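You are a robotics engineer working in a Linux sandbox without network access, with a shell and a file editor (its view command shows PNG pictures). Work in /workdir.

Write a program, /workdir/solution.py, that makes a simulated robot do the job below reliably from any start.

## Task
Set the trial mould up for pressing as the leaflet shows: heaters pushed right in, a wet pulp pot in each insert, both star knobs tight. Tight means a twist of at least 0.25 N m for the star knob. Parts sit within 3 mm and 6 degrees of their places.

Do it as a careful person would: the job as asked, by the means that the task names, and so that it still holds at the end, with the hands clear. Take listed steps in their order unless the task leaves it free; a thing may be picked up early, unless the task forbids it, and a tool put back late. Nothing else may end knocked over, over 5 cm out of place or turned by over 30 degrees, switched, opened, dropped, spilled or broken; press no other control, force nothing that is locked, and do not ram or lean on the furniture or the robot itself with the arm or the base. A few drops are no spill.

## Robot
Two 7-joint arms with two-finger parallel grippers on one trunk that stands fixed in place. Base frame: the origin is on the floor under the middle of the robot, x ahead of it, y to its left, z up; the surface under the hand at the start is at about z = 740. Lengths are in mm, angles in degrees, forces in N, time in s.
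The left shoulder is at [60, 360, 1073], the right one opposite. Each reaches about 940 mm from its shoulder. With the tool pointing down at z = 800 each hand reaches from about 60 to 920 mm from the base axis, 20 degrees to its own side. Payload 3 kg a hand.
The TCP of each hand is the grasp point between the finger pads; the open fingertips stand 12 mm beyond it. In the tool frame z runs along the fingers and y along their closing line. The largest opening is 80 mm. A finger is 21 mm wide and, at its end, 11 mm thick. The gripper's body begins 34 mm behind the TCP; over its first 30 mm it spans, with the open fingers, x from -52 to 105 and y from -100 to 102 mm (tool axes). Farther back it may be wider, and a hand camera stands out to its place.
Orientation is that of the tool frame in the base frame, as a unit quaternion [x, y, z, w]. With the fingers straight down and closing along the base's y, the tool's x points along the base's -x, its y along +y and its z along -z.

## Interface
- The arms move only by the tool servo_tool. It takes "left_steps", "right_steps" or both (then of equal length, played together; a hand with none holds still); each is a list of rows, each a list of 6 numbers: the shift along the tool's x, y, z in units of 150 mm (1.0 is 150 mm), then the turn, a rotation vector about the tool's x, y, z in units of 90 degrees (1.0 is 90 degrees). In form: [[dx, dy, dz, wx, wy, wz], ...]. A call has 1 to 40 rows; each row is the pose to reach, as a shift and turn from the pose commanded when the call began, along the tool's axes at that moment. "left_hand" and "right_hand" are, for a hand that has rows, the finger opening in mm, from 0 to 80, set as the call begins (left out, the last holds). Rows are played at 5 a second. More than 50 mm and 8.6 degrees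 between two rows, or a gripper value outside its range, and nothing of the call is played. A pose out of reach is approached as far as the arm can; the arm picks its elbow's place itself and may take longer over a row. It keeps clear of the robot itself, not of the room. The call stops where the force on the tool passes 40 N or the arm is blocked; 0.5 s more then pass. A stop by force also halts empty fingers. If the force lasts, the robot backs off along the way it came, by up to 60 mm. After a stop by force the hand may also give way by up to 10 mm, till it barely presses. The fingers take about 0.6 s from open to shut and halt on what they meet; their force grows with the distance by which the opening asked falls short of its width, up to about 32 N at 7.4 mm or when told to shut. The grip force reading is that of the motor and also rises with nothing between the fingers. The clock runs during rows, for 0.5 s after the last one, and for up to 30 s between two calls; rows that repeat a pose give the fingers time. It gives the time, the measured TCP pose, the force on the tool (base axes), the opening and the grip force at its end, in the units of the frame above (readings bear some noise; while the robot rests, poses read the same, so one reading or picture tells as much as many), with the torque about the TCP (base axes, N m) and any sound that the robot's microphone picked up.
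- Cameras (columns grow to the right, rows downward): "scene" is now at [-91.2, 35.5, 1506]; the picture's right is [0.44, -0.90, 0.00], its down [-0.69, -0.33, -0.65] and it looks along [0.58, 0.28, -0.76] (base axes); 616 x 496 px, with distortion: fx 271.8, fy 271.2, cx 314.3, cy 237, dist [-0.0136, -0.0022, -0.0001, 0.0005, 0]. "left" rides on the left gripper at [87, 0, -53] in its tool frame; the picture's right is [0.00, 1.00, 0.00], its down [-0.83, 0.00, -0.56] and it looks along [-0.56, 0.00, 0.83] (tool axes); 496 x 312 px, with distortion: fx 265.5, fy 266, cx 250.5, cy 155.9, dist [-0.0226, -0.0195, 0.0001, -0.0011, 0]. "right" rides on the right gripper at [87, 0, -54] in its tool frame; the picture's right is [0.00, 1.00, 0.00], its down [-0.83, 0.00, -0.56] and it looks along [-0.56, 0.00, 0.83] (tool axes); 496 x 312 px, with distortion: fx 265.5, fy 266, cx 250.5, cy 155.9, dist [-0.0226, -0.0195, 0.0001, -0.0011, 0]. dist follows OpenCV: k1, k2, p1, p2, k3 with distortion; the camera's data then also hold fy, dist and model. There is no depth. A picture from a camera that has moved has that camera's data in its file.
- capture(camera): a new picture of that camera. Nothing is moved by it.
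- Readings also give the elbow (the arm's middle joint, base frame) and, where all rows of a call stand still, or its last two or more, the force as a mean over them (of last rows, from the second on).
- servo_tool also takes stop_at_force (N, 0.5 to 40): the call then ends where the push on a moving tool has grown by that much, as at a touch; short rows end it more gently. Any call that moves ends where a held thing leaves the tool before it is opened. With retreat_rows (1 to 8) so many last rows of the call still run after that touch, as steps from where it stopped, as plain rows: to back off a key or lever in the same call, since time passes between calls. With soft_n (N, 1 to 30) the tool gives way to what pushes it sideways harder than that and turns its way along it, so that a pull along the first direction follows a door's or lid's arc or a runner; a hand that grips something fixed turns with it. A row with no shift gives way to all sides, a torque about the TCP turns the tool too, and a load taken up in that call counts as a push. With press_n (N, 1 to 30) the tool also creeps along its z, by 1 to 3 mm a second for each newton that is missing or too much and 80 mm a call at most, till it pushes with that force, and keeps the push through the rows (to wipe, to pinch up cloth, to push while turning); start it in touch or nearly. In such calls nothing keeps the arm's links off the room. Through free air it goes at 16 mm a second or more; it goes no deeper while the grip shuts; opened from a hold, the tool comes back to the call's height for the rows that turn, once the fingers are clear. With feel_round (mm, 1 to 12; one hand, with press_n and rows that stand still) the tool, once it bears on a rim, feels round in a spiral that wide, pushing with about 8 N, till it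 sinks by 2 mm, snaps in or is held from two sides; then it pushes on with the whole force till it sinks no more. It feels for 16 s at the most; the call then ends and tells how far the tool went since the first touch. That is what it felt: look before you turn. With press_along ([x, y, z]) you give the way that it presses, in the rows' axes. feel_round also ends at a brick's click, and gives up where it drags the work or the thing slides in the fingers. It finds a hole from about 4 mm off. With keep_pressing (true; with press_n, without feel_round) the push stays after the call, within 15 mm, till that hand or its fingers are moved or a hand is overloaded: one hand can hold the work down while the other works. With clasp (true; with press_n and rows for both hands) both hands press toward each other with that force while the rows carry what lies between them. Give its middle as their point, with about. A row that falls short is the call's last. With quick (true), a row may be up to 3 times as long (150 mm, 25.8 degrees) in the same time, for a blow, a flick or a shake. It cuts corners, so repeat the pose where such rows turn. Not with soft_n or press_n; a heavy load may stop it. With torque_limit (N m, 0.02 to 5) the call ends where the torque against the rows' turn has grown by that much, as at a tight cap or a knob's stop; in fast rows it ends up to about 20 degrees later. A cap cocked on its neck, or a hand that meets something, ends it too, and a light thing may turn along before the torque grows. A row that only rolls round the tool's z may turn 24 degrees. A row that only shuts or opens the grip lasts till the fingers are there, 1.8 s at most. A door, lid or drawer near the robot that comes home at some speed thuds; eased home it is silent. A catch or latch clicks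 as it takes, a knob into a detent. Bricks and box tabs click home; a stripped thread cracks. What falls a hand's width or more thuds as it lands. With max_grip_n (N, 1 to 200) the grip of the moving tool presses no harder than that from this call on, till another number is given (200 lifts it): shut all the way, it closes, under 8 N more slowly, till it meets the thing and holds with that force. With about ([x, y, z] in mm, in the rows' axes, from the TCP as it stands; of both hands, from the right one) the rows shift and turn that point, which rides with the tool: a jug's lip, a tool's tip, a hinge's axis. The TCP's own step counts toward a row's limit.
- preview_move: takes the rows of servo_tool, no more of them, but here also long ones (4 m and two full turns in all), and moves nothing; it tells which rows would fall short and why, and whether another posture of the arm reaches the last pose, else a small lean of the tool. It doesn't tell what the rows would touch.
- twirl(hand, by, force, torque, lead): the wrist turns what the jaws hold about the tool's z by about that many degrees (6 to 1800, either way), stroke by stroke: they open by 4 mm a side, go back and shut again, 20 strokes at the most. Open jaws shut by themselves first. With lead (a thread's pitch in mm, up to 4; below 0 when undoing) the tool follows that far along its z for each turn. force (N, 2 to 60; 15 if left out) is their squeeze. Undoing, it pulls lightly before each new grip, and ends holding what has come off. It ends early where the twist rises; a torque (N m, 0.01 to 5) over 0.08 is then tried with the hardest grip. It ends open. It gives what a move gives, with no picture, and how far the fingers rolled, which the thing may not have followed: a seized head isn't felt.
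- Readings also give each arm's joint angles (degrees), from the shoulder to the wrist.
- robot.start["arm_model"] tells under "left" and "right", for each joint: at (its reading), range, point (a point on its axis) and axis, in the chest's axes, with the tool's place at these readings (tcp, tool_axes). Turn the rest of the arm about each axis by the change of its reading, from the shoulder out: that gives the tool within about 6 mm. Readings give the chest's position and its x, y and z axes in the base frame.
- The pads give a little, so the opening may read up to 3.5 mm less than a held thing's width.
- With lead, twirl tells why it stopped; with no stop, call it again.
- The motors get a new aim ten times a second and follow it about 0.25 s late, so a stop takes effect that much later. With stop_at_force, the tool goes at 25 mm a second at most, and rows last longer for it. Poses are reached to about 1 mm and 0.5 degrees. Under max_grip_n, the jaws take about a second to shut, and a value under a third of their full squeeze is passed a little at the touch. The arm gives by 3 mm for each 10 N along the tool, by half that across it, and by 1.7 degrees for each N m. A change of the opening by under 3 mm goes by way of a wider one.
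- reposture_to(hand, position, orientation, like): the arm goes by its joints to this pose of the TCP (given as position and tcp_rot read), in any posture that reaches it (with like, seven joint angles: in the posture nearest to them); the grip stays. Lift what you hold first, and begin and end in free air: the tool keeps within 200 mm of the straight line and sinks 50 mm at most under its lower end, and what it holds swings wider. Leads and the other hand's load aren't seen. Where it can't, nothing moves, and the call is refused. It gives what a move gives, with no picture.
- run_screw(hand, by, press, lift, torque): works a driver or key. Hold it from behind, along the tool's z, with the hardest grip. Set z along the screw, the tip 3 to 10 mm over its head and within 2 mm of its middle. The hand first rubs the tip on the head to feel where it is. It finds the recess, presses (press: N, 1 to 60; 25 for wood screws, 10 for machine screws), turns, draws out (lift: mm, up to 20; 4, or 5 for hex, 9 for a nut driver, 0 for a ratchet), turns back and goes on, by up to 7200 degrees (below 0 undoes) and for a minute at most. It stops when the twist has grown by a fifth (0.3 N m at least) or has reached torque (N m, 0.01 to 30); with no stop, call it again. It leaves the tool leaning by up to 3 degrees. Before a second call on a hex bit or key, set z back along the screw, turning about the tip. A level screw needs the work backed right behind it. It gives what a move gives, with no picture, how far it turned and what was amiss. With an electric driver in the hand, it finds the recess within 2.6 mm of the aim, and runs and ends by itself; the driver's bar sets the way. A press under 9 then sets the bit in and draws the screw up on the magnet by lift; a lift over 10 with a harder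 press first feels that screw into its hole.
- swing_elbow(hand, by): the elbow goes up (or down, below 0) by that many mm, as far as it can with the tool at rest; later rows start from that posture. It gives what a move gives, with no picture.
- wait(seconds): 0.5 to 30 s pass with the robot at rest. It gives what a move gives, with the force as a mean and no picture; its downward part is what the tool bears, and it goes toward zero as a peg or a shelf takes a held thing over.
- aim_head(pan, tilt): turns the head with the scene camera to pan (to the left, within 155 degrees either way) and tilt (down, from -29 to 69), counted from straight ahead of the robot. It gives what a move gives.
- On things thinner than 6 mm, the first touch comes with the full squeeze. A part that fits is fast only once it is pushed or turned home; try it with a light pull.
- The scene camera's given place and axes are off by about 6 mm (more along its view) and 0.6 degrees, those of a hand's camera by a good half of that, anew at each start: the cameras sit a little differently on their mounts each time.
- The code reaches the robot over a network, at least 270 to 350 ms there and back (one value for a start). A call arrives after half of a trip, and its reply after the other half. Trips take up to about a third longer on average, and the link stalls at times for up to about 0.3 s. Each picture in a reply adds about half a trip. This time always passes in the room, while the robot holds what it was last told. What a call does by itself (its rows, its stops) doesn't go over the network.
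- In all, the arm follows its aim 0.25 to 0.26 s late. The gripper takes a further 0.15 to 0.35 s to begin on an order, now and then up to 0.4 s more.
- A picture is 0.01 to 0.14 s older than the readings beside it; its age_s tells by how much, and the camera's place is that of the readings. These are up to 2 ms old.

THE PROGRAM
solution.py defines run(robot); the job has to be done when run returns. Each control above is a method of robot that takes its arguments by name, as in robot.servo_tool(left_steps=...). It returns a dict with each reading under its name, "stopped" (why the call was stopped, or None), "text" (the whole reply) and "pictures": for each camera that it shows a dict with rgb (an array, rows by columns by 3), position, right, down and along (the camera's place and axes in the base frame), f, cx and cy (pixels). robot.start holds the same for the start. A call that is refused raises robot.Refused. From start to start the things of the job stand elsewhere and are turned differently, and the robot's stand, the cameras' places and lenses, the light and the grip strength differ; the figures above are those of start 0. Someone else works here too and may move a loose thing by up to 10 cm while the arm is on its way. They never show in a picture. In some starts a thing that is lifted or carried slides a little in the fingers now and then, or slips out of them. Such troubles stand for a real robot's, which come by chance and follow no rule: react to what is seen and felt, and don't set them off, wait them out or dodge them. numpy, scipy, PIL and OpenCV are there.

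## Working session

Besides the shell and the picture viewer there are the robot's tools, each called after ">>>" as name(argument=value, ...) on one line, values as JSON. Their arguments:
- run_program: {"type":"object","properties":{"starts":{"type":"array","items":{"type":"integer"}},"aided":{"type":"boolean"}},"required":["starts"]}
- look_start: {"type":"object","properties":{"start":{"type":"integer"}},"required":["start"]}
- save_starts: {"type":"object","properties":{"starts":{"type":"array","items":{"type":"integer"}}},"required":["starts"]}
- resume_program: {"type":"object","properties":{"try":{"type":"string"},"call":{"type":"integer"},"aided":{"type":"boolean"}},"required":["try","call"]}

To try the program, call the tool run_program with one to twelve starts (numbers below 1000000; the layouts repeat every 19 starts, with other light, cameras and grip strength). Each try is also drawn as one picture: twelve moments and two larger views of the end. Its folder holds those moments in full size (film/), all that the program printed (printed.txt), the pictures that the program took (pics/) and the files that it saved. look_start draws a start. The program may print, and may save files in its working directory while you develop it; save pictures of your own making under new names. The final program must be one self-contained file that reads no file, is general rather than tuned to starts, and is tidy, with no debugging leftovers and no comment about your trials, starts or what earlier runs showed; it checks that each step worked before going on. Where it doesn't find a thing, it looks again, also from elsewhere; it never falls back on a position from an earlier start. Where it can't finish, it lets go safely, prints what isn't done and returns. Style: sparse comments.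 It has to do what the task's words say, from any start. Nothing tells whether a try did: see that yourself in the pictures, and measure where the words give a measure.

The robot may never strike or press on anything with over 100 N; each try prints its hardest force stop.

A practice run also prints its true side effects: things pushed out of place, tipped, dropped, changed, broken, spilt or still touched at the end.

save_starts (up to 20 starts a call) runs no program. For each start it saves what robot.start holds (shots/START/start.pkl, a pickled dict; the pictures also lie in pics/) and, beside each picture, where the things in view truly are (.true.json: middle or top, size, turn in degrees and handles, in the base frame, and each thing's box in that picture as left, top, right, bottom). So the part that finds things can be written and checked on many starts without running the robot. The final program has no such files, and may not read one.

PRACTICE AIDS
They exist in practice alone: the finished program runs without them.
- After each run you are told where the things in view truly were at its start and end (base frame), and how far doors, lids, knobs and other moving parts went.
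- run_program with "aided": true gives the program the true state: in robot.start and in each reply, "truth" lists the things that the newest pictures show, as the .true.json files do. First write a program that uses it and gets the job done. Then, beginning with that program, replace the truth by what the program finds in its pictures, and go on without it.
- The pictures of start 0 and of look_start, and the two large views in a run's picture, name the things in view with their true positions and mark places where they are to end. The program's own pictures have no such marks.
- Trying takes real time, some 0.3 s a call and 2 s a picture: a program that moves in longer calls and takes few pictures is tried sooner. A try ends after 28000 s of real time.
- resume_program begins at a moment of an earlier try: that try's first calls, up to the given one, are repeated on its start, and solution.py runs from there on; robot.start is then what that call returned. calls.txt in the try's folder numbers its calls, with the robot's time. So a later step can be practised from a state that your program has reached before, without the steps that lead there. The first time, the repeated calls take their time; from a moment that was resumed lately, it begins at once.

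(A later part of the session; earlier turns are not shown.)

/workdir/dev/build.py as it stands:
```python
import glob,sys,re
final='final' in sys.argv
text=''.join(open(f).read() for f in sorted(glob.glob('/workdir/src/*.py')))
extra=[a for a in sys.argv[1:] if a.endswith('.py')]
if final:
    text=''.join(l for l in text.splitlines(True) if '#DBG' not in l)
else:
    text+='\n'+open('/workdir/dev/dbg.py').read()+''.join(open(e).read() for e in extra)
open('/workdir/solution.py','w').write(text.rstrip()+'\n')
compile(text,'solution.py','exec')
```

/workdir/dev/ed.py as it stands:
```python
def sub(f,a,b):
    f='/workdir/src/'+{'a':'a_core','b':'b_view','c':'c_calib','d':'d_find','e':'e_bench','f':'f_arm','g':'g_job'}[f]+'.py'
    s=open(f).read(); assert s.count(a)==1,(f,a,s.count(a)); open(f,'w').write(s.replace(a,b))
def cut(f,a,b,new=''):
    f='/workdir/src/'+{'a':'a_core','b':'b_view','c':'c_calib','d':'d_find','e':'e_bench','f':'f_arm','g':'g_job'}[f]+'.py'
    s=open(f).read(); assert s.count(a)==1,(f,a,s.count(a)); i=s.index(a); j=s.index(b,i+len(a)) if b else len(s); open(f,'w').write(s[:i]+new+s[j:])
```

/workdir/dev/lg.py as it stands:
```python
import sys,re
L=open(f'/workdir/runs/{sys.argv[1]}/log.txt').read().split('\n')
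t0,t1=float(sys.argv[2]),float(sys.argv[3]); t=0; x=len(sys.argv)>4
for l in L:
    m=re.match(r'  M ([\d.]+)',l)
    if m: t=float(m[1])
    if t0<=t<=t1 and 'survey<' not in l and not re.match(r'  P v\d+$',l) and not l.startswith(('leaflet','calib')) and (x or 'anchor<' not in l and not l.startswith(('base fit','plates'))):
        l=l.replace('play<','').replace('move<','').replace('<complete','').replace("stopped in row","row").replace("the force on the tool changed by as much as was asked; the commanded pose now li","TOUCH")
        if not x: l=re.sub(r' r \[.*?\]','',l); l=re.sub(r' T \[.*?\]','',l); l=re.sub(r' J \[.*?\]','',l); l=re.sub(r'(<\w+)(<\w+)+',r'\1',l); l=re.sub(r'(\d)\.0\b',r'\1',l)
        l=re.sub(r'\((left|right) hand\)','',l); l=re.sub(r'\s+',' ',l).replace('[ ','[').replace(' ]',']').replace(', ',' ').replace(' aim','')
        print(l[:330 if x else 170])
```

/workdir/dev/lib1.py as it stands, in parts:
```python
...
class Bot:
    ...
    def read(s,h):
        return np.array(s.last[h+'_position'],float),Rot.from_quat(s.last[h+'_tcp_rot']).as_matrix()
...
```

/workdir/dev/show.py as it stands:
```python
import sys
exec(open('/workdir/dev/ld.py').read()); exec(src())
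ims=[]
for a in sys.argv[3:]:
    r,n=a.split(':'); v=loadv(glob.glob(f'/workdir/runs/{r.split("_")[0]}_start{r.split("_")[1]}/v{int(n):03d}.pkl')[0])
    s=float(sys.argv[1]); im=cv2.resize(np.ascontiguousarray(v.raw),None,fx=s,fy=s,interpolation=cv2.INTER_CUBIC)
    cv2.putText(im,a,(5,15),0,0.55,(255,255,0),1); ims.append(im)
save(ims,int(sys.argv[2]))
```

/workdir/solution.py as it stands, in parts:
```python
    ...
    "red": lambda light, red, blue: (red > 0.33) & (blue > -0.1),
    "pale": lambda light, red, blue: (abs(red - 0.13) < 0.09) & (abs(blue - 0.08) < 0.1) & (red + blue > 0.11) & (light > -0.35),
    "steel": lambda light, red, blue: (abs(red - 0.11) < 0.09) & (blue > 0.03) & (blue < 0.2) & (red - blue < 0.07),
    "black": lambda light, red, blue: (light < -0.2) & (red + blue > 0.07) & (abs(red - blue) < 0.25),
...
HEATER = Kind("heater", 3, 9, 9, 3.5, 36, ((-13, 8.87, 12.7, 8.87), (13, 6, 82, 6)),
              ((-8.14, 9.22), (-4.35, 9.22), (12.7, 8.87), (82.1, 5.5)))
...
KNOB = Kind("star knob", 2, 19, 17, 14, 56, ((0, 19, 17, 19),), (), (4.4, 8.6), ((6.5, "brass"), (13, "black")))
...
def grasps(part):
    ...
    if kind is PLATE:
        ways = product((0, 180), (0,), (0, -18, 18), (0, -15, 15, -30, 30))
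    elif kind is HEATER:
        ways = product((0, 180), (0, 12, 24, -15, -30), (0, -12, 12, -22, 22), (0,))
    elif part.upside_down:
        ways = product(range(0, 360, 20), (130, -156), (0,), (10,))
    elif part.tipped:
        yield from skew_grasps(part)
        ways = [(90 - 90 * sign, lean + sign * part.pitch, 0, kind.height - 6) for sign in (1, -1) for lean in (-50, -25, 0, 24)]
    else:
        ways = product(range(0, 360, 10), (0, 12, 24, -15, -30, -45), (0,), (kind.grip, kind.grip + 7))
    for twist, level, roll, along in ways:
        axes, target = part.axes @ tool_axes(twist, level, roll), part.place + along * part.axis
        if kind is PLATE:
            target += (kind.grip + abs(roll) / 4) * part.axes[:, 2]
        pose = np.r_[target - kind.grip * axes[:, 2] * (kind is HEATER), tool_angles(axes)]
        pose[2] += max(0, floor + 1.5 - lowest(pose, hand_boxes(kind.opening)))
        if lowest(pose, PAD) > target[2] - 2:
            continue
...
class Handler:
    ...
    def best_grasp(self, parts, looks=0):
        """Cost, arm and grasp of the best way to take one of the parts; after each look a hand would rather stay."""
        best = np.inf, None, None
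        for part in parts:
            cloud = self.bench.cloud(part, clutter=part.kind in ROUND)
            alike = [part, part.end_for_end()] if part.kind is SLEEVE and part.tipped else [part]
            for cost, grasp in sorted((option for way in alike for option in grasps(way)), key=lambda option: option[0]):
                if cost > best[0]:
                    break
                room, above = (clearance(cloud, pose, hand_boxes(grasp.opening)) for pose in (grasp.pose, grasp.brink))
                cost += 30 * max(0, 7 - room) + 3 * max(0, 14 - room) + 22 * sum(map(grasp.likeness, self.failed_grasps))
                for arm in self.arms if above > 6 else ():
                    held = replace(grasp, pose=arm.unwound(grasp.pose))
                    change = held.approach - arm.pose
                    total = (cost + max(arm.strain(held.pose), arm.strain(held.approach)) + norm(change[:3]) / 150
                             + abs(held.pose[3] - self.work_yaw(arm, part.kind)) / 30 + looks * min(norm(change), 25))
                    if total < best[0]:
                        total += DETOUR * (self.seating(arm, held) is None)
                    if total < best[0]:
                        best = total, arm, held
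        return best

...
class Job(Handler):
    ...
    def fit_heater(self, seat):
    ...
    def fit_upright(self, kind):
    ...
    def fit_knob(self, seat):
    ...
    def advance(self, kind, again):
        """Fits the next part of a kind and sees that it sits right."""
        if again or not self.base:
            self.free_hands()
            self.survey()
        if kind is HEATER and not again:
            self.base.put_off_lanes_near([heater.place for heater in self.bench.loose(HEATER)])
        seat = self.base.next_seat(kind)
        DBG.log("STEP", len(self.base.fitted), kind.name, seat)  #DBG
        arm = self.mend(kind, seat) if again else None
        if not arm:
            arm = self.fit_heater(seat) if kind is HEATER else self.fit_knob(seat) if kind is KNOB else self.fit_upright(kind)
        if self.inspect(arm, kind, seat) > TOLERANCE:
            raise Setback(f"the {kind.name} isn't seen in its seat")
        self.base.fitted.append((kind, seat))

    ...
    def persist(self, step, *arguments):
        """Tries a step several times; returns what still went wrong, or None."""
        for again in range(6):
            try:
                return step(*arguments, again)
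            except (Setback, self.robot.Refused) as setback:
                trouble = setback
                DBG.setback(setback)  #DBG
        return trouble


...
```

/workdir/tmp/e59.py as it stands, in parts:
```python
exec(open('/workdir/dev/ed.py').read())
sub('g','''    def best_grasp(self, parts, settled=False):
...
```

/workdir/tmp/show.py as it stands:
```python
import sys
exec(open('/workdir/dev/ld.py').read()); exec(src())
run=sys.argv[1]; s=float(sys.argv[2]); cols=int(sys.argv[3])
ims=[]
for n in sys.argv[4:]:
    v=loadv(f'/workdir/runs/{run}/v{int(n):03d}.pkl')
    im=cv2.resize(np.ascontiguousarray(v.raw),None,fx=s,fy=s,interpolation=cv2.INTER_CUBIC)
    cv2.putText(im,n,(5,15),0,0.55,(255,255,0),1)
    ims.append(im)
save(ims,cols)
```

```bash
cd /workdir; awk '{if($2>m)m=$2} END{print "max used MB",m}' tmp/mem.log; tail -3 tmp/mem.log; pkill -f "seq 1 200"; grep -n "passed 40\|force on the tool pass\|blocked\|hardest" runs/059_start154/log.txt runs/059_start160/log.txt | cut -c1-420 | head -4; python3 dev/lg.py 059_start160 315 700 | grep -v "^lying\|^misplaced" | cut -c1-175 | head -120
```

```text
max used MB 2128
00:24:09 338 3648 0.05
00:24:39 318 3668 0.09
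00:25:09 396 3590 0.35
runs/059_start154/log.txt:379:  M 635.4 l play<touch<fit_upright<advance aim [606.1 149.6 825. ] -90 0 1 d [-1.8 -0.3  7. ] r [ 0.2  0.5 -0.2] F [-0.1, -0.5, -1.7] T [0.0, 0.09, -0.03] w 48.1 37.4 J [7, 28, 14, 120, -12, 33, -61] ['stopped in row 5 (left hand): the force on the tool passed its limit at 40 N (the readings are from after the ']
runs/059_start160/log.txt:397:  M 653.7 r play<grip<pick<fetch aim [472.7 -96.3 762.1] 88 24 0 d [-1.  -0.3  0.8] r [-0.2  0.2  0.2] F [-0.1, 0.2, 0.1] T [0.0, -0.01, 0.01] w 0.0 31.8 J [8, 30, 25, 136, 65, 9, -123] ['stopped in row 1 (right hand): the force on the tool passed its limit at 40 N (the readings are from after the']
 M 315.3 r grip<pick [483.1 -230. 768.] 160 0 0 d [0.3 -0.9 -0.5] F [-0.7 0 -0.2] w 13.9 40.7 
 P v030 sensor [482 -231 759] y-40 t1
 M 320.6 r travel<present [466.3 68.4 900.] 90 0 0 d [5.9 -41. -28.6] F [0.7 0.6 0.5] w 0 28.1 ['row 19 : the held thing left the tool; the commanded pose is now the meas
SETBACK the sensor slipped from the fingers
 M 322.1 r glide<rise [472.2 27.4 921.4] 100 -0 0 d [-2.3 -1.9 0.2] F [0.8 0.4 0.3] w 0 28.8 
 M 330.7 r travel<park [400. -500. 980.] -0 0 0 d [1.6 -0.3 0.6] F [-0.2 0 -0.3] w 0 28.9 
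 P v035 plate [614 397 763] y-70 t3 e rest [574 413 758] y-91 t0
 P v036 r knob [620 -208 749] y94 t0
 P v040 heater [477 100 764] y-90 t90 d base [505 100 794] y-90 t0
BENCH [506.07 99.77 0.] 0 [('sensor' [470 -62 747] 278 90 0) ('insert' [324 375 740] 0 0 0) ('insert' [634 33 740] 0 0 0) ('insert' [393 571 740] 0 0 0) ('pot' [486 283 7
STEP 3 sensor (-39 -32 781)
 M 393.4 r travel<park [400. -500. 980.] -0 0 0 d [-0.2 -0.1 -0.3] F [-1.3 -0.1 -0.1] w 20.1 0.1 
 M 400.6 l travel<view_base [506.1 102.8 915.] -90 0 0 d [1.4 1.3 0.5] F [-0.9 0.3 -0.2] w 80.2 0.1 
 P v043 heater [477 100 764] y-90 t90 d base [505 100 794] y-90 t0
 M 403 l travel<view_base [530.7 77.6 915.] -90 0 0 d [1.1 0.1 1.3] F [0.4 0.4 0.2] w 80.2 0 
 P v044 d base [505 100 794] y-90 t0
 M 405.6 l travel<view_base [474.9 117.8 915.] -90 0 0 d [1.4 -0.2 -0.7] F [-0.4 0 -0.1] w 80.2 0.1 
 P v045 heater [477 100 764] y-90 t90 d base [505 100 794] y-90 t0
grasp right sensor [474.8 -93.94 756.73 97.94 24. 0.] -65.99945996977522 322
 M 412.7 l travel<park [392. 650. 980.] -0 0 0 d [0.6 0.3 2.7] F [-0.1 0.1 -0.1] w 80.2 0.1 
 M 419.4 r travel<pick [477.5 -113.3 800.6] 98 24 0 d [-1.6 -1.1 -0.7] F [-0.2 -0.1 -0.1] w 36.1 0 
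 P v046 sensor [473 -79 748] y1 t90
sight sensor [473.07 -60.43 747.4] [2.69 1.82 0.] 0.75 [272.72 90.01 0.]
grasp right sensor [474.59 -92.4 756.73 92.72 24. 0.] -66.00717767671391 324
 M 425.9 r pick<fetch [475.3 -108. 791.8] 93 24 0 d [-2.4 -1.4 -0.7] F [0.9 0 -0.4] w 36.1 0 
 M 428.6 r touch<pick [474.6 -92.4 756.7] 93 24 0 d [-1.6 -1.4 7.2] F [-0.7 -0.2 -0.4] w 36.1 0 ['row 9 : the force on the tool changed by as much as was asked; the comma
SETBACK grasp failed
 M 430.2 r glide<pick [475.5 -111.9 800.6] 93 24 0 d [0.5 0.7 -2.7] F [-0.9 0.8 -0.3] w 36.1 0.1 
grasp right sensor [474.59 -92.4 756.73 92.72 24. 0.] -66.00717767671391 363
 M 433.9 r travel<pick [475.5 -111.9 800.6] 93 24 0 d [0.4 -0.4 -0.6] F [0 -1 0.7] w 36.1 0 
 P v047 sensor [473 -79 748] y1 t90
sight sensor [474.35 -62.07 747.4] [1.29 -1.64 -0.] 0.76 [271.65 90.02 0.]
grasp right sensor [475.28 -94.06 756.73 91.65 24. 0.] -66.02106816405241 365
 M 440.6 r pick<fetch [475.7 -109.7 791.8] 92 24 0 d [0.1 -0.3 -0.5] F [0.3 0.1 0.3] w 36.1 0 
 M 443.3 r touch<pick [475.3 -94.1 756.7] 92 24 0 d [-0.9 -3.4 5.9] F [-1.9 0.1 -0.1] w 36.1 0.5 ['row 9 : the force on the tool changed by as much as was asked; the comm
SETBACK grasp failed
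 M 445 r glide<pick [475.8 -113.6 800.6] 92 24 0 d [1.4 1.8 1.7] F [0 0.4 0.5] w 36.1 0.1 
grasp right sensor [475.28 -94.06 753.5 91.65 -0. 0.] -90.02106816405241 381
 M 449.1 r travel<pick [475.3 -94.1 801.5] 92 0 0 d [0.1 0.5 0.7] F [0.3 -0.4 0.3] w 36.1 0 
 P v048 sensor [473 -79 748] y1 t90
sight sensor [472.22 -62.97 747.39] [-2.14 -0.9 -0.01] 0.66 [272.78 89.99 0.]
grasp right sensor [473.77 -94.93 753.5 92.78 -0. 0.] -89.99271706110474 383
 M 455.4 r pick<fetch [473.8 -94.9 791.9] 93 0 0 d [-1.1 -0.2 0.5] F [0.1 0.6 0.5] w 36.1 0 
 M 458.1 r touch<pick [473.8 -94.9 753.5] 93 0 0 d [-0.1 0.3 7.3] F [-0.5 -0.5 0.6] w 36.1 0.1 ['row 9 : the force on the tool changed by as much as was asked; the comman
SETBACK grasp failed
 M 459.8 r glide<pick [473.8 -94.9 801.5] 93 0 0 d [0.3 0.5 -1.6] F [-0.2 0 0.7] w 36.1 0 
grasp left sensor [473.77 -94.93 756.81 -87.22 -25. 0.] 64.99271706110474 384
 M 466.3 r travel<park [400. -500. 980.] -0 0 0 d [-1.9 -0.4 -1.4] F [-0.8 0.8 0.6] w 36.1 0 
 M 475.2 l travel<pick [474.8 -115.2 800.3] -87 -25 0 d [0. -1.8 0.6] F [-0.6 0.5 -0.2] w 36.1 0.1 
 P v049 sensor [473 -79 748] y1 t90
sight sensor [472.51 -59.9 747.39] [0.29 3.07 -0.] 0.69 [270.67 89.99 0.]
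grasp left sensor [472.88 -91.89 756.81 -89.33 -25. 0.] 64.9949231086647 383
 M 481.1 l pick<fetch [473.1 -108.1 791.6] -89 -25 0 d [-1.2 -1.3 1.5] F [-0.8 -0.9 -0.7] w 36.1 0.1 
 M 484 l touch<pick [472.9 -91.9 756.8] -89 -25 0 d [0.5 -2.3 5.3] F [0.4 -0.1 0.6] w 35.9 0 ['row 9 : TOUCH']
 M 486.3 l grip<pick [472.9 -94.3 762.] -89 -25 0 d [-0.3 -1.9 5.8] F [-0.3 -1.7 7.4] w 0 31.5 
 M 488.6 l set_fingers<grip [472.9 -94.3 762.] -89 -25 0 d [-0.3 -1.9 6.1] F [0.4 -0.1 0.2] w 36.1 0.1 
SETBACK grasp failed
 M 490.2 l glide<pick [473.1 -112.2 800.3] -89 -25 0 d [1.7 0.4 0.2] F [-0.1 0.1 -0.1] w 36.1 0.1 
grasp right sensor [472.88 -91.89 756.73 90.67 24. 0.] -65.9949231086647 410
 M 499.7 l travel<park [392. 650. 980.] -0 0 0 d [0.1 1.8 0.9] F [-0.6 -0.5 -0.4] w 36.1 0.1 
 M 506.2 r travel<pick [473.1 -111.4 800.6] 91 24 0 d [-1.2 0.2 0.7] F [-0.8 0.7 0.8] w 36.1 0.1 
 P v050 sensor [473 -78 747] y-1 t90
sight sensor [473.12 -61.32 747.39] [0.61 -1.43 0.] 0.77 [268.19 90.01 0.]
grasp right sensor [472.1 -93.31 756.73 88.19 24. 0.] -66.01094363327906 410
 M 512.1 r pick<fetch [471.6 -108.9 791.8] 88 24 0 d [-0.5 0.7 1.3] F [-0.1 0.9 -0.5] w 36.1 0.1 
 M 514.9 r touch<pick [472.1 -93.3 756.7] 88 24 0 d [-1.7 -3.9 5.6] F [0.1 -0.8 -0.2] w 36.1 0 ['row 9 : the force on the tool changed by as much as was asked; the comman
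SETBACK grasp failed
 M 516.6 r glide<pick [471.5 -112.8 800.6] 88 24 0 d [1. -0.8 -0.5] F [0.2 -0.3 0] w 36.1 0.1 
grasp right sensor [472.1 -93.31 753.5 88.19 0. 0.] -90.01094363327906 425
 M 520.6 r travel<pick [472.1 -93.3 801.5] 88 0 0 d [-0.8 -0.4 1.6] F [0.1 0.2 0.8] w 36.1 0 
 P v051 sensor [473 -78 747] y-1 t90
sight sensor [473.08 -60.7 747.39] [-0.04 0.62 0.01] 0.69 [270.42 89.99 0.]
grasp right sensor [473.31 -92.7 753.5 90.42 -0. 0.] -89.99480638781891 428
 M 526.6 r pick<fetch [473.3 -92.7 791.9] 90 -0 0 d [-0.4 0.1 0.7] F [-0.3 -0.7 0.3] w 36.1 0.1 
 M 529.2 r touch<pick [473.3 -92.7 753.5] 90 -0 0 d [-0.8 0.7 7.4] F [-0.1 -0.9 0.8] w 36.1 0.1 ['row 9 : the force on the tool changed by as much as was asked; the comma
SETBACK grasp failed
 M 530.9 r glide<pick [473.3 -92.7 801.5] 90 -0 0 d [-0.7 -0.9 0.9] F [0.4 0.3 -0.2] w 36.1 0 
SETBACK the sensor can't be taken up
 M 532.4 r glide<rise [473.3 -92.7 851.5] 90 -0 0 d [1.4 2.1 -0.7] F [0.4 -1 0] w 36.1 0.1 
 M 539.2 r travel<park [400. -500. 980.] -0 0 0 d [-1.3 0.7 -0.2] F [-0.5 -0.3 0] w 36.1 0.1 
 P v053 block [395 -310 749] y-90 t0
 P v054 lp pot [486 284 756] y177 t0
 P v055 r knob [533 -320 749] y-107 t0
 P v061 sleeve [543 -73 758] y-59 t0
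 P v062 insert [392 568 760] y-122 t0
BENCH [505.14 100.57 0.] 0 [('sensor' [472 -59 747] 272 90 0) ('insert' [394 567 740] 0 0 0) ('insert' [632 34 740] 0 0 0) ('insert' [325 375 740] 0 0 0) ('pot' [397 370 
STEP 3 sensor (-39 -32 781)
 M 600.9 r travel<park [400. -500. 980.] -0 0 0 d [-2.1 0.9 -1.2] F [0.5 -0.3 -0.3] w 19.8 0.1 
 M 606.8 l travel<view_base [505.1 103.6 915.] -90 0 0 d [-0.7 -1.2 -0.8] F [-0.5 -0.4 0.2] w 80.1 0.1 
 P v064 heater [477 100 764] y-90 t90 d base [505 100 794] y-90 t0
 M 610.9 l travel<view_base [529.6 78.4 915.] -90 0 0 d [-1.2 -1.6 -0.2] F [-0.4 0.2 -0.2] w 80.1 0.2 
 P v065 d base [505 100 794] y-90 t0
 M 613.5 l travel<view_base [474.6 118. 915.] -90 0 0 d [0.7 0.7 0.5] F [0.6 -0.3 0.3] w 80.1 0 
 P v066 heater [477 100 764] y-90 t90 d base [505 100 794] y-90 t0
grasp left sensor [472.46 -90.5 756.81 -88.42 -25. 0.] 65.00074063620472 424
 M 618.5 l travel<pick [473. -110.8 800.3] -88 -25 0 d [1.4 0.4 1.] F [-0.8 -0.5 0.1] w 36.2 0.1 
 P v067 sensor [473 -78 747] y-1 t90
sight sensor [472.35 -59.01 747.39] [0.77 -0.5 -0.01] 0.72 [269.8 90.01 0.]
grasp left sensor [472.24 -91.01 756.81 -90.2 -25. 0.] 65.00677866196907 425
 M 623.7 l pick<fetch [472.2 -107.2 791.6] -90 -25 0 d [1.1 -0.4 -0.2] F [0 -0.8 0.1] w 36.2 0.1 
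 M 626.4 l touch<pick [472.2 -91. 756.8] -90 -25 0 d [0.7 -3. 6.4] F [-0.1 0.6 0.6] w 35.8 0.1 ['row 9 : TOUCH']
SETBACK grasp failed
 M 628.1 l glide<pick [472.2 -111.3 800.3] -90 -25 0 d [0.2 0.6 2.3] F [0.6 -0.1 1] w 36.2 0.1 
grasp right sensor [472.24 -91.01 756.73 89.8 24. 0.] -66.00677866196907 454
 M 637.4 l travel<park [392. 650. 980.] -0 0 0 d [-2.7 -1. -1.] F [-0.1 0.3 -0.2] w 36.2 0.1 
 M 643.8 r travel<pick [472.2 -110.5 800.6] 90 24 0 d [0.5 1.7 0.3] F [-0.5 -0.8 0.9] w 35.3 0 
 P v068 sensor [473 -78 747] y-1 t90
sight sensor [473.89 -61.95 747.39] [1.54 -2.95 -0.] 0.74 [268.04 90.02 0.]
grasp right sensor [472.8 -93.94 756.73 88.04 24. 0.] -66.02378373083191 454
 M 649.3 r pick<fetch [472.3 -109.5 791.8] 88 24 0 d [-1. -0.3 1.1] F [0.5 0.9 0.3] w 35.3 0.1 
 M 652.1 r touch<pick [472.8 -93.9 756.7] 88 24 0 d [-1.6 -2.7 5.3] F [-0.5 -1.4 2.5] w 35.4 0.9 ['row 9 : the force on the tool changed by as much as was asked; the comm
 M 653.7 r grip<pick [472.7 -96.3 762.1] 88 24 0 d [-1. -0.3 0.8] F [-0.1 0.2 0.1] w 0 31.8 ['row 1 : the force on the tool passed its limit at 40 N (the readings are fro
 M 655.5 r set_fingers<grip [471.7 -96.6 762.9] 88 24 0 d [-0.1 0. 0.] F [-0.2 -0.6 0.2] w 36.1 0.1 
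SETBACK grasp failed
 M 657.2 r glide<pick [472.1 -113.4 800.6] 88 24 0 d [0.2 0.1 1.4] F [0.1 0.8 -0.5] w 36.1 0 
grasp right sensor [472.8 -93.94 753.5 88.04 -0. 0.] -90.02378373083191 469
 M 661.2 r travel<pick [472.8 -93.9 801.5] 88 0 0 d [-0.7 0.9 -0.2] F [0 0.4 0.6] w 36.1 0.1 
 P v069 sensor [487 -71 747] y175 t90
sight sensor [489.45 -52.11 747.4] [15.55 9.85 0.01] 0.69 [264.04 90.01 0.]
grasp right sensor [486.12 -83.93 756.73 84.04 24. 0.] -66.00687809063601 344
```

```bash
cd /workdir && python3 dev/lg.py 059_start164 845 862 x | cut -c1-300; python3 dev/lg.py 059_start164 1005 1190 | grep -v "^lying\|^misplaced" | cut -c1-175 | head -70
```

```text
 M 845.3 l travel<set_down [664. 112. 801.5] -20 -25 0 d [0.2 -0.5 0.4] r [0. -0.1 -0.1] F [0.1 -0.2 0.2] T [0.02 0.0 -0.03] w 40.9 42.5 J [16 54 9 73 -6 78 5] 
 M 849.2 l touch<set_down<fetch [664. 112. 750.5] -20 -25 0 d [0.2 -1.7 6.6] r [0. -0.1 -0.1] F [-0.4 0.1 0.1] T [0.04 -0.02 -0.03] w 40.9 42.7 J [16 59 9 71 -7 75 5] ['row 15 : the force on the tool changed by as much as was asked; the commanded pose now l']
 M 851.0 l set_fingers<release<set_down [664. 112. 757.1] -20 -25 0 d [0.2 -1.6 0.] r [0. -0.1 -0.1] F [0.2 0.0 -0.1] T [-0.01 -0.03 -0.01] w 58.1 0.1 J [16 59 9 71 -7 75 5] 
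 M 852.7 l glide<set_down [678.3 106.8 801.7] -20 -25 0 d [-0.6 -1.2 -0.8] r [-0. -0.3 -0.1] F [0.8 0.4 -0.3] T [-0.02 0.03 0.0] w 58.1 0.1 J [16 58 9 66 -6 81 5] 
grasp left sleeve [664.85 99.31 757.26 -88.16 -50. 0.] 39.9956997761677 74
 M 854.1 l anchor<travel<pick<fetch [678.3 106.8 801.7] -20 -25 0 d [-0.5 -0.1 0.9] r [0. -0.1 -0.1] F [0.5 0.2 -0.3] T [0.02 0.0 0.0] w 58.1 0.0 J [16 58 9 67 -6 81 5] 
 M 858.9 l travel<pick [666. 62.6 788.1] -88 -50 0 d [7.9 30.3 229.5] r [-16.2 -8.1 47.8] F [0.3 0.2 -0.6] T [0.03 0.04 0.01] w 45.0 0.1 J [24 62 7 27 -14 123 -15] ['left hand out of reach approached as far as the arm can: row 17 (row 17: the arm is stretched; short by 4.0 m']
SETBACK the left arm stopped: it fell short
 M 860.3 l anchor<travel<park<survey [673.9 92.9 1017.6] -40 -32 0 d [-1.8 -0.2 0.2] r [-0.1 0. 0.1] F [-0.2 0.5 -1.6] T [0.04 -0.03 -0.03] w 45.0 0.1 J [24 62 7 27 -14 123 -15] 
 M 1005.5 l travel<present [554.8 361.3 900.] -90 0 0 d [0.5 -0.4 1.3] F [0.4 0.1 0.2] w 23.5 43.1 
 P v132 sleeve [555 360 887] y11 t180
 M 1009.1 l glide<present [555.1 360.9 886.5] -90 0 0 d [0.3 1.3 0.8] F [-0.6 0 0] w 23.5 43 
 M 1013.8 l touch<fit_upright [555.1 360.9 815.5] -90 0 0 d [-0.9 1.6 7.9] F [0 1.9 0.1] w 23.5 43 ['row 19 : the force on the tool changed by as much as was asked; the c
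 M 1015.6 l set_fingers<release [555.1 360.9 823.4] -90 0 0 d [-0.7 0.4 -1.5] F [0.5 0.4 -0.1] w 44.5 0.1 
 M 1017.3 l glide<rise [555.1 360.9 890.] -90 0 0 d [-0.6 -1.1 0.1] F [0.7 -0.6 -0.7] w 44.5 0 
 M 1020.5 l travel<view_base [555.1 395.8 915.] -90 0 0 d [0.5 0.8 0.3] F [0 -0.5 0.8] w 79.7 0 
 P v133 sleeve [555 360 810] y11 t180
STEP 12 punch plate (0 0 838)
grasp left punch plate [688.92 436.55 776.85 -101. 0. 18.55] 0 76
 M 1024.1 l travel<pick [667.1 440.8 843.2] -101 0 19 d [-0.6 -0.2 -0.3] F [0.4 -0.3 0.5] w 61.5 0 
 P v134 plate [687 422 760] y79 t0
sight punch plate [687.04 421.03 777.53] [1. -0.79 -1.32] 0.93 [79.01 0.12 0.52]
grasp left punch plate [689.9 435.76 775.53 -100.99 -0. 18.] 0 79
 M 1026.8 l pick<fetch [672.9 439.1 828.8] -101 0 18 d [-0.3 -0.7 0.9] F [-1.1 -0.4 0.8] w 61.5 0 
 M 1030 l touch<pick [689.9 435.8 775.5] -101 0 18 d [-4.3 0.3 13.6] F [0.5 0.2 0.4] w 61.5 0.1 ['row 12 : the force on the tool changed by as much as was asked; the comm
SETBACK grasp failed
 M 1031.8 l glide<pick [668.7 439.9 842.1] -101 0 18 d [0.1 -0.4 0.2] F [0.8 -0.7 0.4] w 61.5 0 
grasp left punch plate [692.75 450.48 775.53 -100.99 -0. 18.] 0 92
 M 1034.6 l travel<pick [671.5 454.6 842.1] -101 0 18 d [0.4 -1.2 -0.1] F [0.2 -0.3 -0.6] w 61.5 0.1 
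 P v135 plate [687 422 760] y79 t0
sight punch plate [687.14 421.1 778.25] [0.1 0.06 0.73] 0.93 [78.98 0.29 0.78]
grasp left punch plate [692.88 450.54 776.25 -101.02 -0. 18.] 0 93
 M 1037.5 l pick<fetch [675.9 453.9 829.5] -101 0 18 d [0.7 -0.5 -0.4] F [-0.2 -0.5 0.4] w 61.5 0 
 M 1040.7 l touch<pick [692.9 450.5 776.3] -101 0 18 d [-3.9 0.6 12.2] F [-1 -0.7 0.1] w 61.5 0 ['row 12 : the force on the tool changed by as much as was asked; the comm
SETBACK grasp failed
 M 1042.6 l glide<pick [671.6 454.7 842.8] -101 0 18 d [-0. 0.3 0.2] F [-0.2 -0.4 -0.3] w 61.5 0.1 
grasp left punch plate [690.01 435.82 776.25 -101.02 -0. 18.] 0 122
 M 1045.4 l travel<pick [668.8 440. 842.8] -101 0 18 d [-0.9 -0.1 -0.7] F [0.6 -0.3 -0.2] w 61.5 0 
 P v136 plate [687 422 760] y79 t0
sight punch plate [687.05 421.27 777.35] [-0.09 0.18 -0.9] 0.93 [78.95 0.22 0.41]
grasp left punch plate [689.93 436. 775.35 -101.05 0. 18.] 0 122
 M 1048.3 l pick<fetch [672.9 439.3 828.6] -101 0 18 d [0.8 0.7 0.7] F [-0.5 0 0.5] w 61.5 0 
 M 1051.5 l touch<pick [689.9 436. 775.4] -101 0 18 d [-3.4 1.2 13.8] F [-0.8 1.3 0.1] w 61.5 0.1 ['row 12 : the force on the tool changed by as much as was asked; the co
SETBACK grasp failed
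 M 1053.4 l glide<pick [668.7 440.1 841.9] -101 0 18 d [0.9 -0.7 0.4] F [-0.1 0.1 -0.7] w 61.5 0 
grasp left punch plate [692.8 450.72 775.35 -101.05 0. 18.] 0 136
 M 1056.3 l travel<pick [671.6 454.9 841.9] -101 0 18 d [1. -1.1 0.3] F [0.4 -0.5 0.7] w 61.5 0 
 P v137 plate [687 422 760] y79 t0
sight punch plate [687.33 421.56 777.94] [0.28 0.29 0.58] 0.94 [78.97 0.29 0.89]
grasp left punch plate [693.07 451.01 775.94 -101.03 -0. 18.] 0 137
 M 1059.2 l pick<fetch [676.1 454.3 829.2] -101 0 18 d [0.4 -1.2 -1.3] F [0.4 -0.6 0.6] w 61.5 0 
 M 1062.3 l touch<pick [693.1 451. 775.9] -101 0 18 d [-4.4 2.2 14.5] F [-0.4 0.2 1.9] w 61.5 0 ['row 12 : the force on the tool changed by as much as was asked; the comm
SETBACK grasp failed
 M 1064.2 l glide<pick [671.8 455.1 842.5] -101 0 18 d [0.2 0.7 -0.9] F [-0.5 0.2 0.4] w 61.5 0 
grasp left punch plate [690.2 436.28 775.94 -101.03 -0. 18.] 0 166
 M 1067.1 l travel<pick [669. 440.4 842.5] -101 0 18 d [-0.5 -0.6 0.6] F [0.3 -0.3 0] w 61.5 0 
 P v138 plate [687 422 760] y79 t0
sight punch plate [687.11 421.53 778.37] [-0.22 -0.03 0.43] 0.93 [78.94 0.23 0.5]
grasp left punch plate [689.99 436.25 776.37 -101.06 -0. 18.] 0 166
 M 1069.9 l pick<fetch [673. 439.6 829.6] -101 0 18 d [-0.7 0.5 0.2] F [0.6 0.3 -0.1] w 61.5 0.1 
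 M 1073.2 l touch<pick [690. 436.3 776.4] -101 0 18 d [-3.3 -0.2 12.4] F [0.3 -0.4 0.3] w 61.5 0.1 ['row 12 : the force on the tool changed by as much as was asked; the c
SETBACK grasp failed
 M 1075 l glide<pick [668.8 440.4 842.9] -101 0 18 d [-0.8 -0.1 1.] F [-0.1 -0.5 0.3] w 61.5 0 
grasp left punch plate [692.87 450.97 776.37 -101.06 -0. 18.] 0 180
 M 1077.9 l travel<pick [671.6 455.1 842.9] -101 0 18 d [0.6 -0.5 0.2] F [-0.5 -0.1 0.4] w 61.5 0.1 
 P v139 plate [687 422 760] y79 t0
sight punch plate [687.66 421.51 778.53] [0.54 -0.02 0.15] 0.93 [78.96 0.27 0.79]
grasp left punch plate [693.4 450.95 776.53 -101.04 -0. 18.] 0 182
 M 1080.8 l pick<fetch [676.4 454.3 829.8] -101 0 18 d [-0.6 -0.2 0.2] F [0.1 0.2 -0.3] w 61.5 0.1 
 M 1084 l touch<pick [693.4 451. 776.5] -101 0 18 d [-3.2 -0.3 13.7] F [0.2 -0.2 0.5] w 61.5 0 ['row 12 : the force on the tool changed by as much as was asked; the comma
SETBACK grasp failed
 M 1085.9 l glide<pick [672.2 455.1 843.1] -101 0 18 d [-0.2 0.3 -1.2] F [-0.4 0.3 0.2] w 61.5 0 
SETBACK the punch plate can't be taken up
 M 1087.4 l glide<rise [672.2 455.1 893.1] -101 0 18 d [-0.7 0.9 -0.3] F [0.1 -0.3 0.2] w 61.5 0 
 M 1092.8 l travel<park [392. 650. 980.] -0 0 0 d [-0.1 -0.8 0.3] F [0.3 0.9 0.4] w 61.5 0.1 
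 P v142 heater [527 250 764] y-90 t90 lp pot [555 249 810] y62 t0 insert [555 250 800] y-79 t0 sensor [516 218 800] y-110 t0 d base [555 250 794] y-90 t0
 P v146 e rest [620 550 758] y-90 t0
BENCH [554.3 250.19 0.] -0.2 [('r knob' [547 -163 740] 0 0 0) ('r knob' [776 -86 740] 0 0 0) (' plate' [687 422 778] 79 0 -1)]
STEP 12 punch plate (0 0 838)
```

```bash
cd /workdir && python3 dev/lg.py 059_start164 1130 1215 | grep -v "^lying\|^misplaced" | cut -c1-175 | head -40; python3 dev/show.py 1.3 3 059_164:134 059_164:135 059_164:146 059_160:46 059_160:48 059_160:69
```

```text
 M 1148.3 r travel<park [400. -500. 980.] -0 0 0 d [-0.1 0.7 -0.4] F [0.5 -0.2 -0.2] w 20.1 0 
 M 1153.2 l travel<view_base [554.4 285.2 915.] -90 0 0 d [-0.4 0.7 0.7] F [-0.5 0.3 0] w 79.9 0 
 P v152 heater [527 314 764] y-90 t90 heater [527 250 764] y-90 t90 insert [555 314 800] y-78 t0 lp pot [555 249 810] y62 t0 insert [555 250 800] y-79 t0 lp pot [555 313 
 M 1156 l travel<view_base [579.3 260.2 915.] -90 0 0 d [0.4 0.1 -0.6] F [-0.9 -0.5 -0.2] w 79.9 0.1 
 P v153 lp pot [555 249 810] y62 t0 insert [555 250 800] y-79 t0 d base [555 250 794] y-90 t0
 M 1158.9 l travel<view_base [524.6 300.5 915.] -90 0 0 d [0.8 0.6 0.] F [0.2 -0.2 -0.9] w 79.9 0 
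 P v154 heater [527 314 764] y-90 t90 insert [555 314 800] y-78 t0 lp pot [555 313 810] y-102 t0
grasp left punch plate [686.74 421.89 776.15 -100.9 -0.26 18.73] 0 192
 M 1163.5 l travel<pick [664.6 425.8 842.4] -101 -0 19 d [0.4 1.4 1.6] F [0 -0.3 0.4] w 61.8 0.1 
 P v155 plate [687 422 760] y79 t0
sight punch plate [687.32 421.73 778.52] [0.61 -0.16 0.36] 0.95 [78.87 0.44 0.2]
grasp left punch plate [687.32 421.73 776.52 -101.13 -0. 18.] 0 173
 M 1166.2 l pick<fetch [670.3 425.1 829.8] -101 -0 18 d [-0.1 -1. 0.2] F [0 -0.5 0.1] w 61.8 0 
 M 1169.7 l touch<pick [687.3 421.7 776.5] -101 -0 18 d [-0.9 0.8 -0.8] F [0.8 0.8 -0.8] w 61.8 0.1 
 M 1171.7 l grip<pick [687.3 421.7 776.5] -101 -0 18 d [-1. 0.7 -0.6] F [-0.2 -0.5 0.1] w 47.9 42.8 
 P v156 plate [687 422 760] y79 t1
set down punch plate [440. 448. 776.57 -146.13 0. 18.] [440.17 447.17 779.] 33.874783974454004 -0
 M 1177.4 l travel<set_down [440. 448. 821.6] -146 0 18 d [-0.2 0.5 -1.2] F [-0.2 0.1 -3.8] w 47.9 43.3 
 M 1181.4 l touch<set_down [440. 448. 770.6] -146 0 18 d [0.9 1.3 5.4] F [0.1 -0.1 -3.9] w 47.9 42.4 ['row 16 : the force on the tool changed by as much as was asked; the
 M 1183.1 l set_fingers<release [440. 448. 776.] -146 0 18 d [1. 1.4 0.1] F [0.3 0.1 -1] w 62.2 0.1 
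 M 1184.7 l glide<set_down [433.8 457.2 822.2] -146 0 18 d [0.2 -0.3 0.6] F [-0.7 -0.5 0.2] w 62.2 0 
grasp left punch plate [440.17 447.17 772.5 -146.13 -0. 0.] 0 2
 M 1187.7 l glide<rise [433.8 457.2 890.] -146 0 18 d [-1. 0.1 0.2] F [0.8 0.4 -0.5] w 62.2 0.1 
 M 1192.3 l travel<pick [440.2 447.2 842.5] -146 0 0 d [-0.6 -0.4 0.5] F [-0.4 -0.3 1.3] w 62.2 0.1 
 P v157 plate [441 449 760] y34 t0
sight punch plate [440.45 447.94 778.12] [0.28 0.78 -0.88] 0.94 [33.78 0.26 0.15]
grasp left punch plate [440.45 447.94 771.62 -146.22 -0. 0.] 0 4
 M 1194.9 l pick<fetch [440.5 447.9 827.6] -146 0 0 d [-1.3 -0.1 -0.5] F [0.5 0.7 0.6] w 62.2 0 
 M 1198.4 l touch<pick [440.5 447.9 771.6] -146 0 0 d [0.1 0.5 1.3] F [-0.2 0.1 0.7] w 62.2 0.1 
 M 1200.8 l grip<pick [440.5 447.9 771.6] -146 0 0 d [-0.1 0.4 1.4] F [0.4 -0.7 -0.7] w 47.6 42.9 
 P v158 plate [441 449 760] y34 t0
 M 1205.8 l travel<present [554.7 250.6 900.] -90 0 0 d [0.6 -0.6 -0.1] F [0.2 0.8 -4.4] w 47.6 43.5 
 M 1209.6 l glide<present [554.7 250.6 868.5] -90 0 0 d [1.6 -0.1 0.5] F [-0.6 -0.5 -3.8] w 47.6 42.7 
 M 1213 l touch<fit_upright [554.7 250.6 825.5] -90 0 0 d [-0.8 -0.9 11.3] F [1.1 -0.8 -2.3] w 47.6 42.9 ['row 13 : the force on the tool changed by as much as was asked;
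 M 1214.7 l fit_upright<advance [554.7 250.6 836.8] -90 0 0 d [-0.6 -1.2 -0.3] F [1.7 -2.7 5.3] w 47.6 42.6 
```

View /workdir/tmp/m.png

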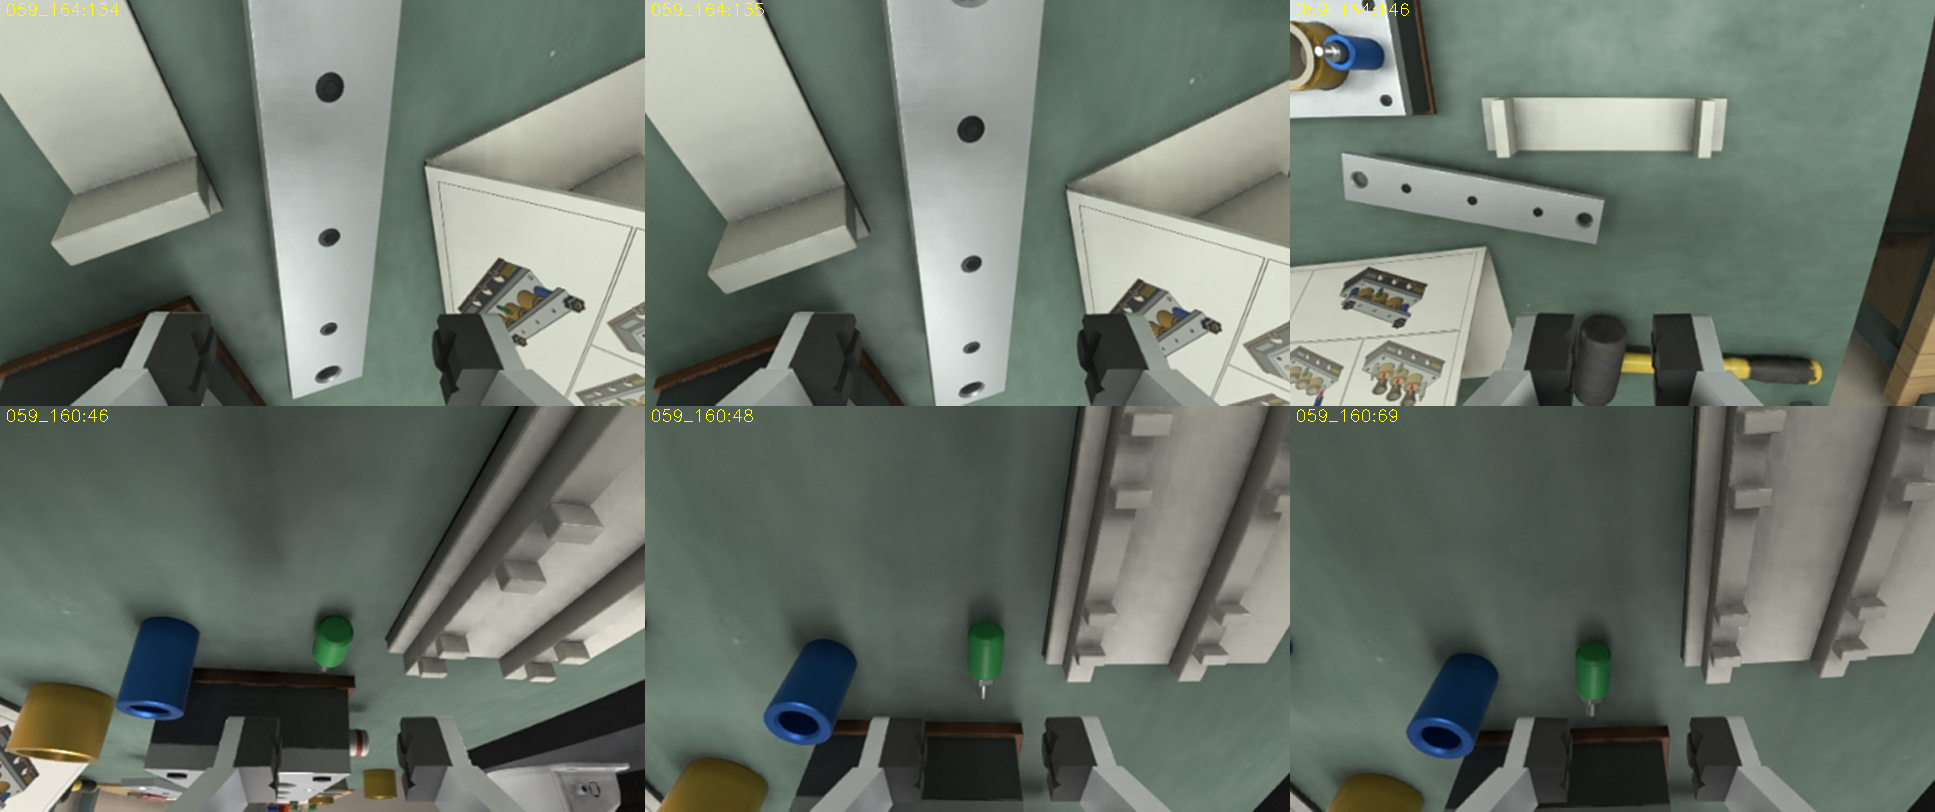

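```bash
cd /workdir && cat > tmp/e60.py <<'EOF'
exec(open('/workdir/dev/ed.py').read())
sub('g','''                cost += 30 * max(0, 7 - room) + 3 * max(0, 14 - room) + 22 * sum(map(grasp.likeness, self.failed_grasps))
''','''                cost += 30 * max(0, 7 - room) + 3 * max(0, 14 - room) + 45 * sum(map(grasp.likeness, self.failed_grasps))
''')
sub('g','''            except (Setback, self.robot.Refused) as setback:
                trouble = setback
''','''            except (Setback, self.robot.Refused, ValueError, IndexError, cv2.error) as setback:
                trouble = setback
                print(f"Setback: {setback}.")
''')
sub('g','''        ways = [(90 - 90 * sign, lean + sign * part.pitch, 0, kind.height - 6) for sign in (1, -1) for lean in (-50, -25, 0, 24)]
''','''        ways = [(90 - 90 * sign, lean + sign * part.pitch, 0, kind.height - 6)
                for sign, lean in product((1, -1), (-50, -25, 0, 24))]
''')
sub('g','''        if not arm:
            arm = self.fit_heater(seat) if kind is HEATER else self.fit_knob(seat) if kind is KNOB else self.fit_upright(kind)
''','''        if not arm:
            arm = {HEATER: self.fit_heater, KNOB: self.fit_knob}[kind](seat) if kind in (HEATER, KNOB) else self.fit_upright(kind)
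''')
sub('g','''            arm = {HEATER: self.fit_heater, KNOB: self.fit_knob}[kind](seat) if kind in (HEATER, KNOB) else self.fit_upright(kind)
''','''            arm = (self.fit_heater(seat) if kind is HEATER else self.fit_knob(seat) if kind is KNOB
                   else self.fit_upright(kind))
''')
sub('b','''    "pale": lambda light, red, blue: (abs(red - 0.13) < 0.09) & (abs(blue - 0.08) < 0.1) & (red + blue > 0.11) & (light > -0.35),
''','''    "pale": lambda light, red, blue: ((abs(red - 0.13) < 0.09) & (abs(blue - 0.08) < 0.1) & (red + blue > 0.11)
                                      & (light > -0.35)),
''')
EOF
python3 tmp/e60.py && sed -i 's/s.log(.SETBACK.,e); print(f"{s.clock:.0f} SB",str(e)\[:70\]); s.budget-=1/s.log("SETBACK",e); print(f"  at {s.clock:.0f}", "grasp failed"*isinstance(e,str)); s.budget-=1/' dev/dbg.py && grep -n "budget-=" dev/dbg.py; python3 dev/build.py final && python3 -c "import solution" && mkdir -p old/src_060 && cp src/*.py old/src_060/ && cp solution.py old/final_060.py && grep -c DBG solution.py
```

```text
21:        s.log("SETBACK",e); print(f"  at {s.clock:.0f}", "grasp failed"*isinstance(e,str)); s.budget-=1
0
```

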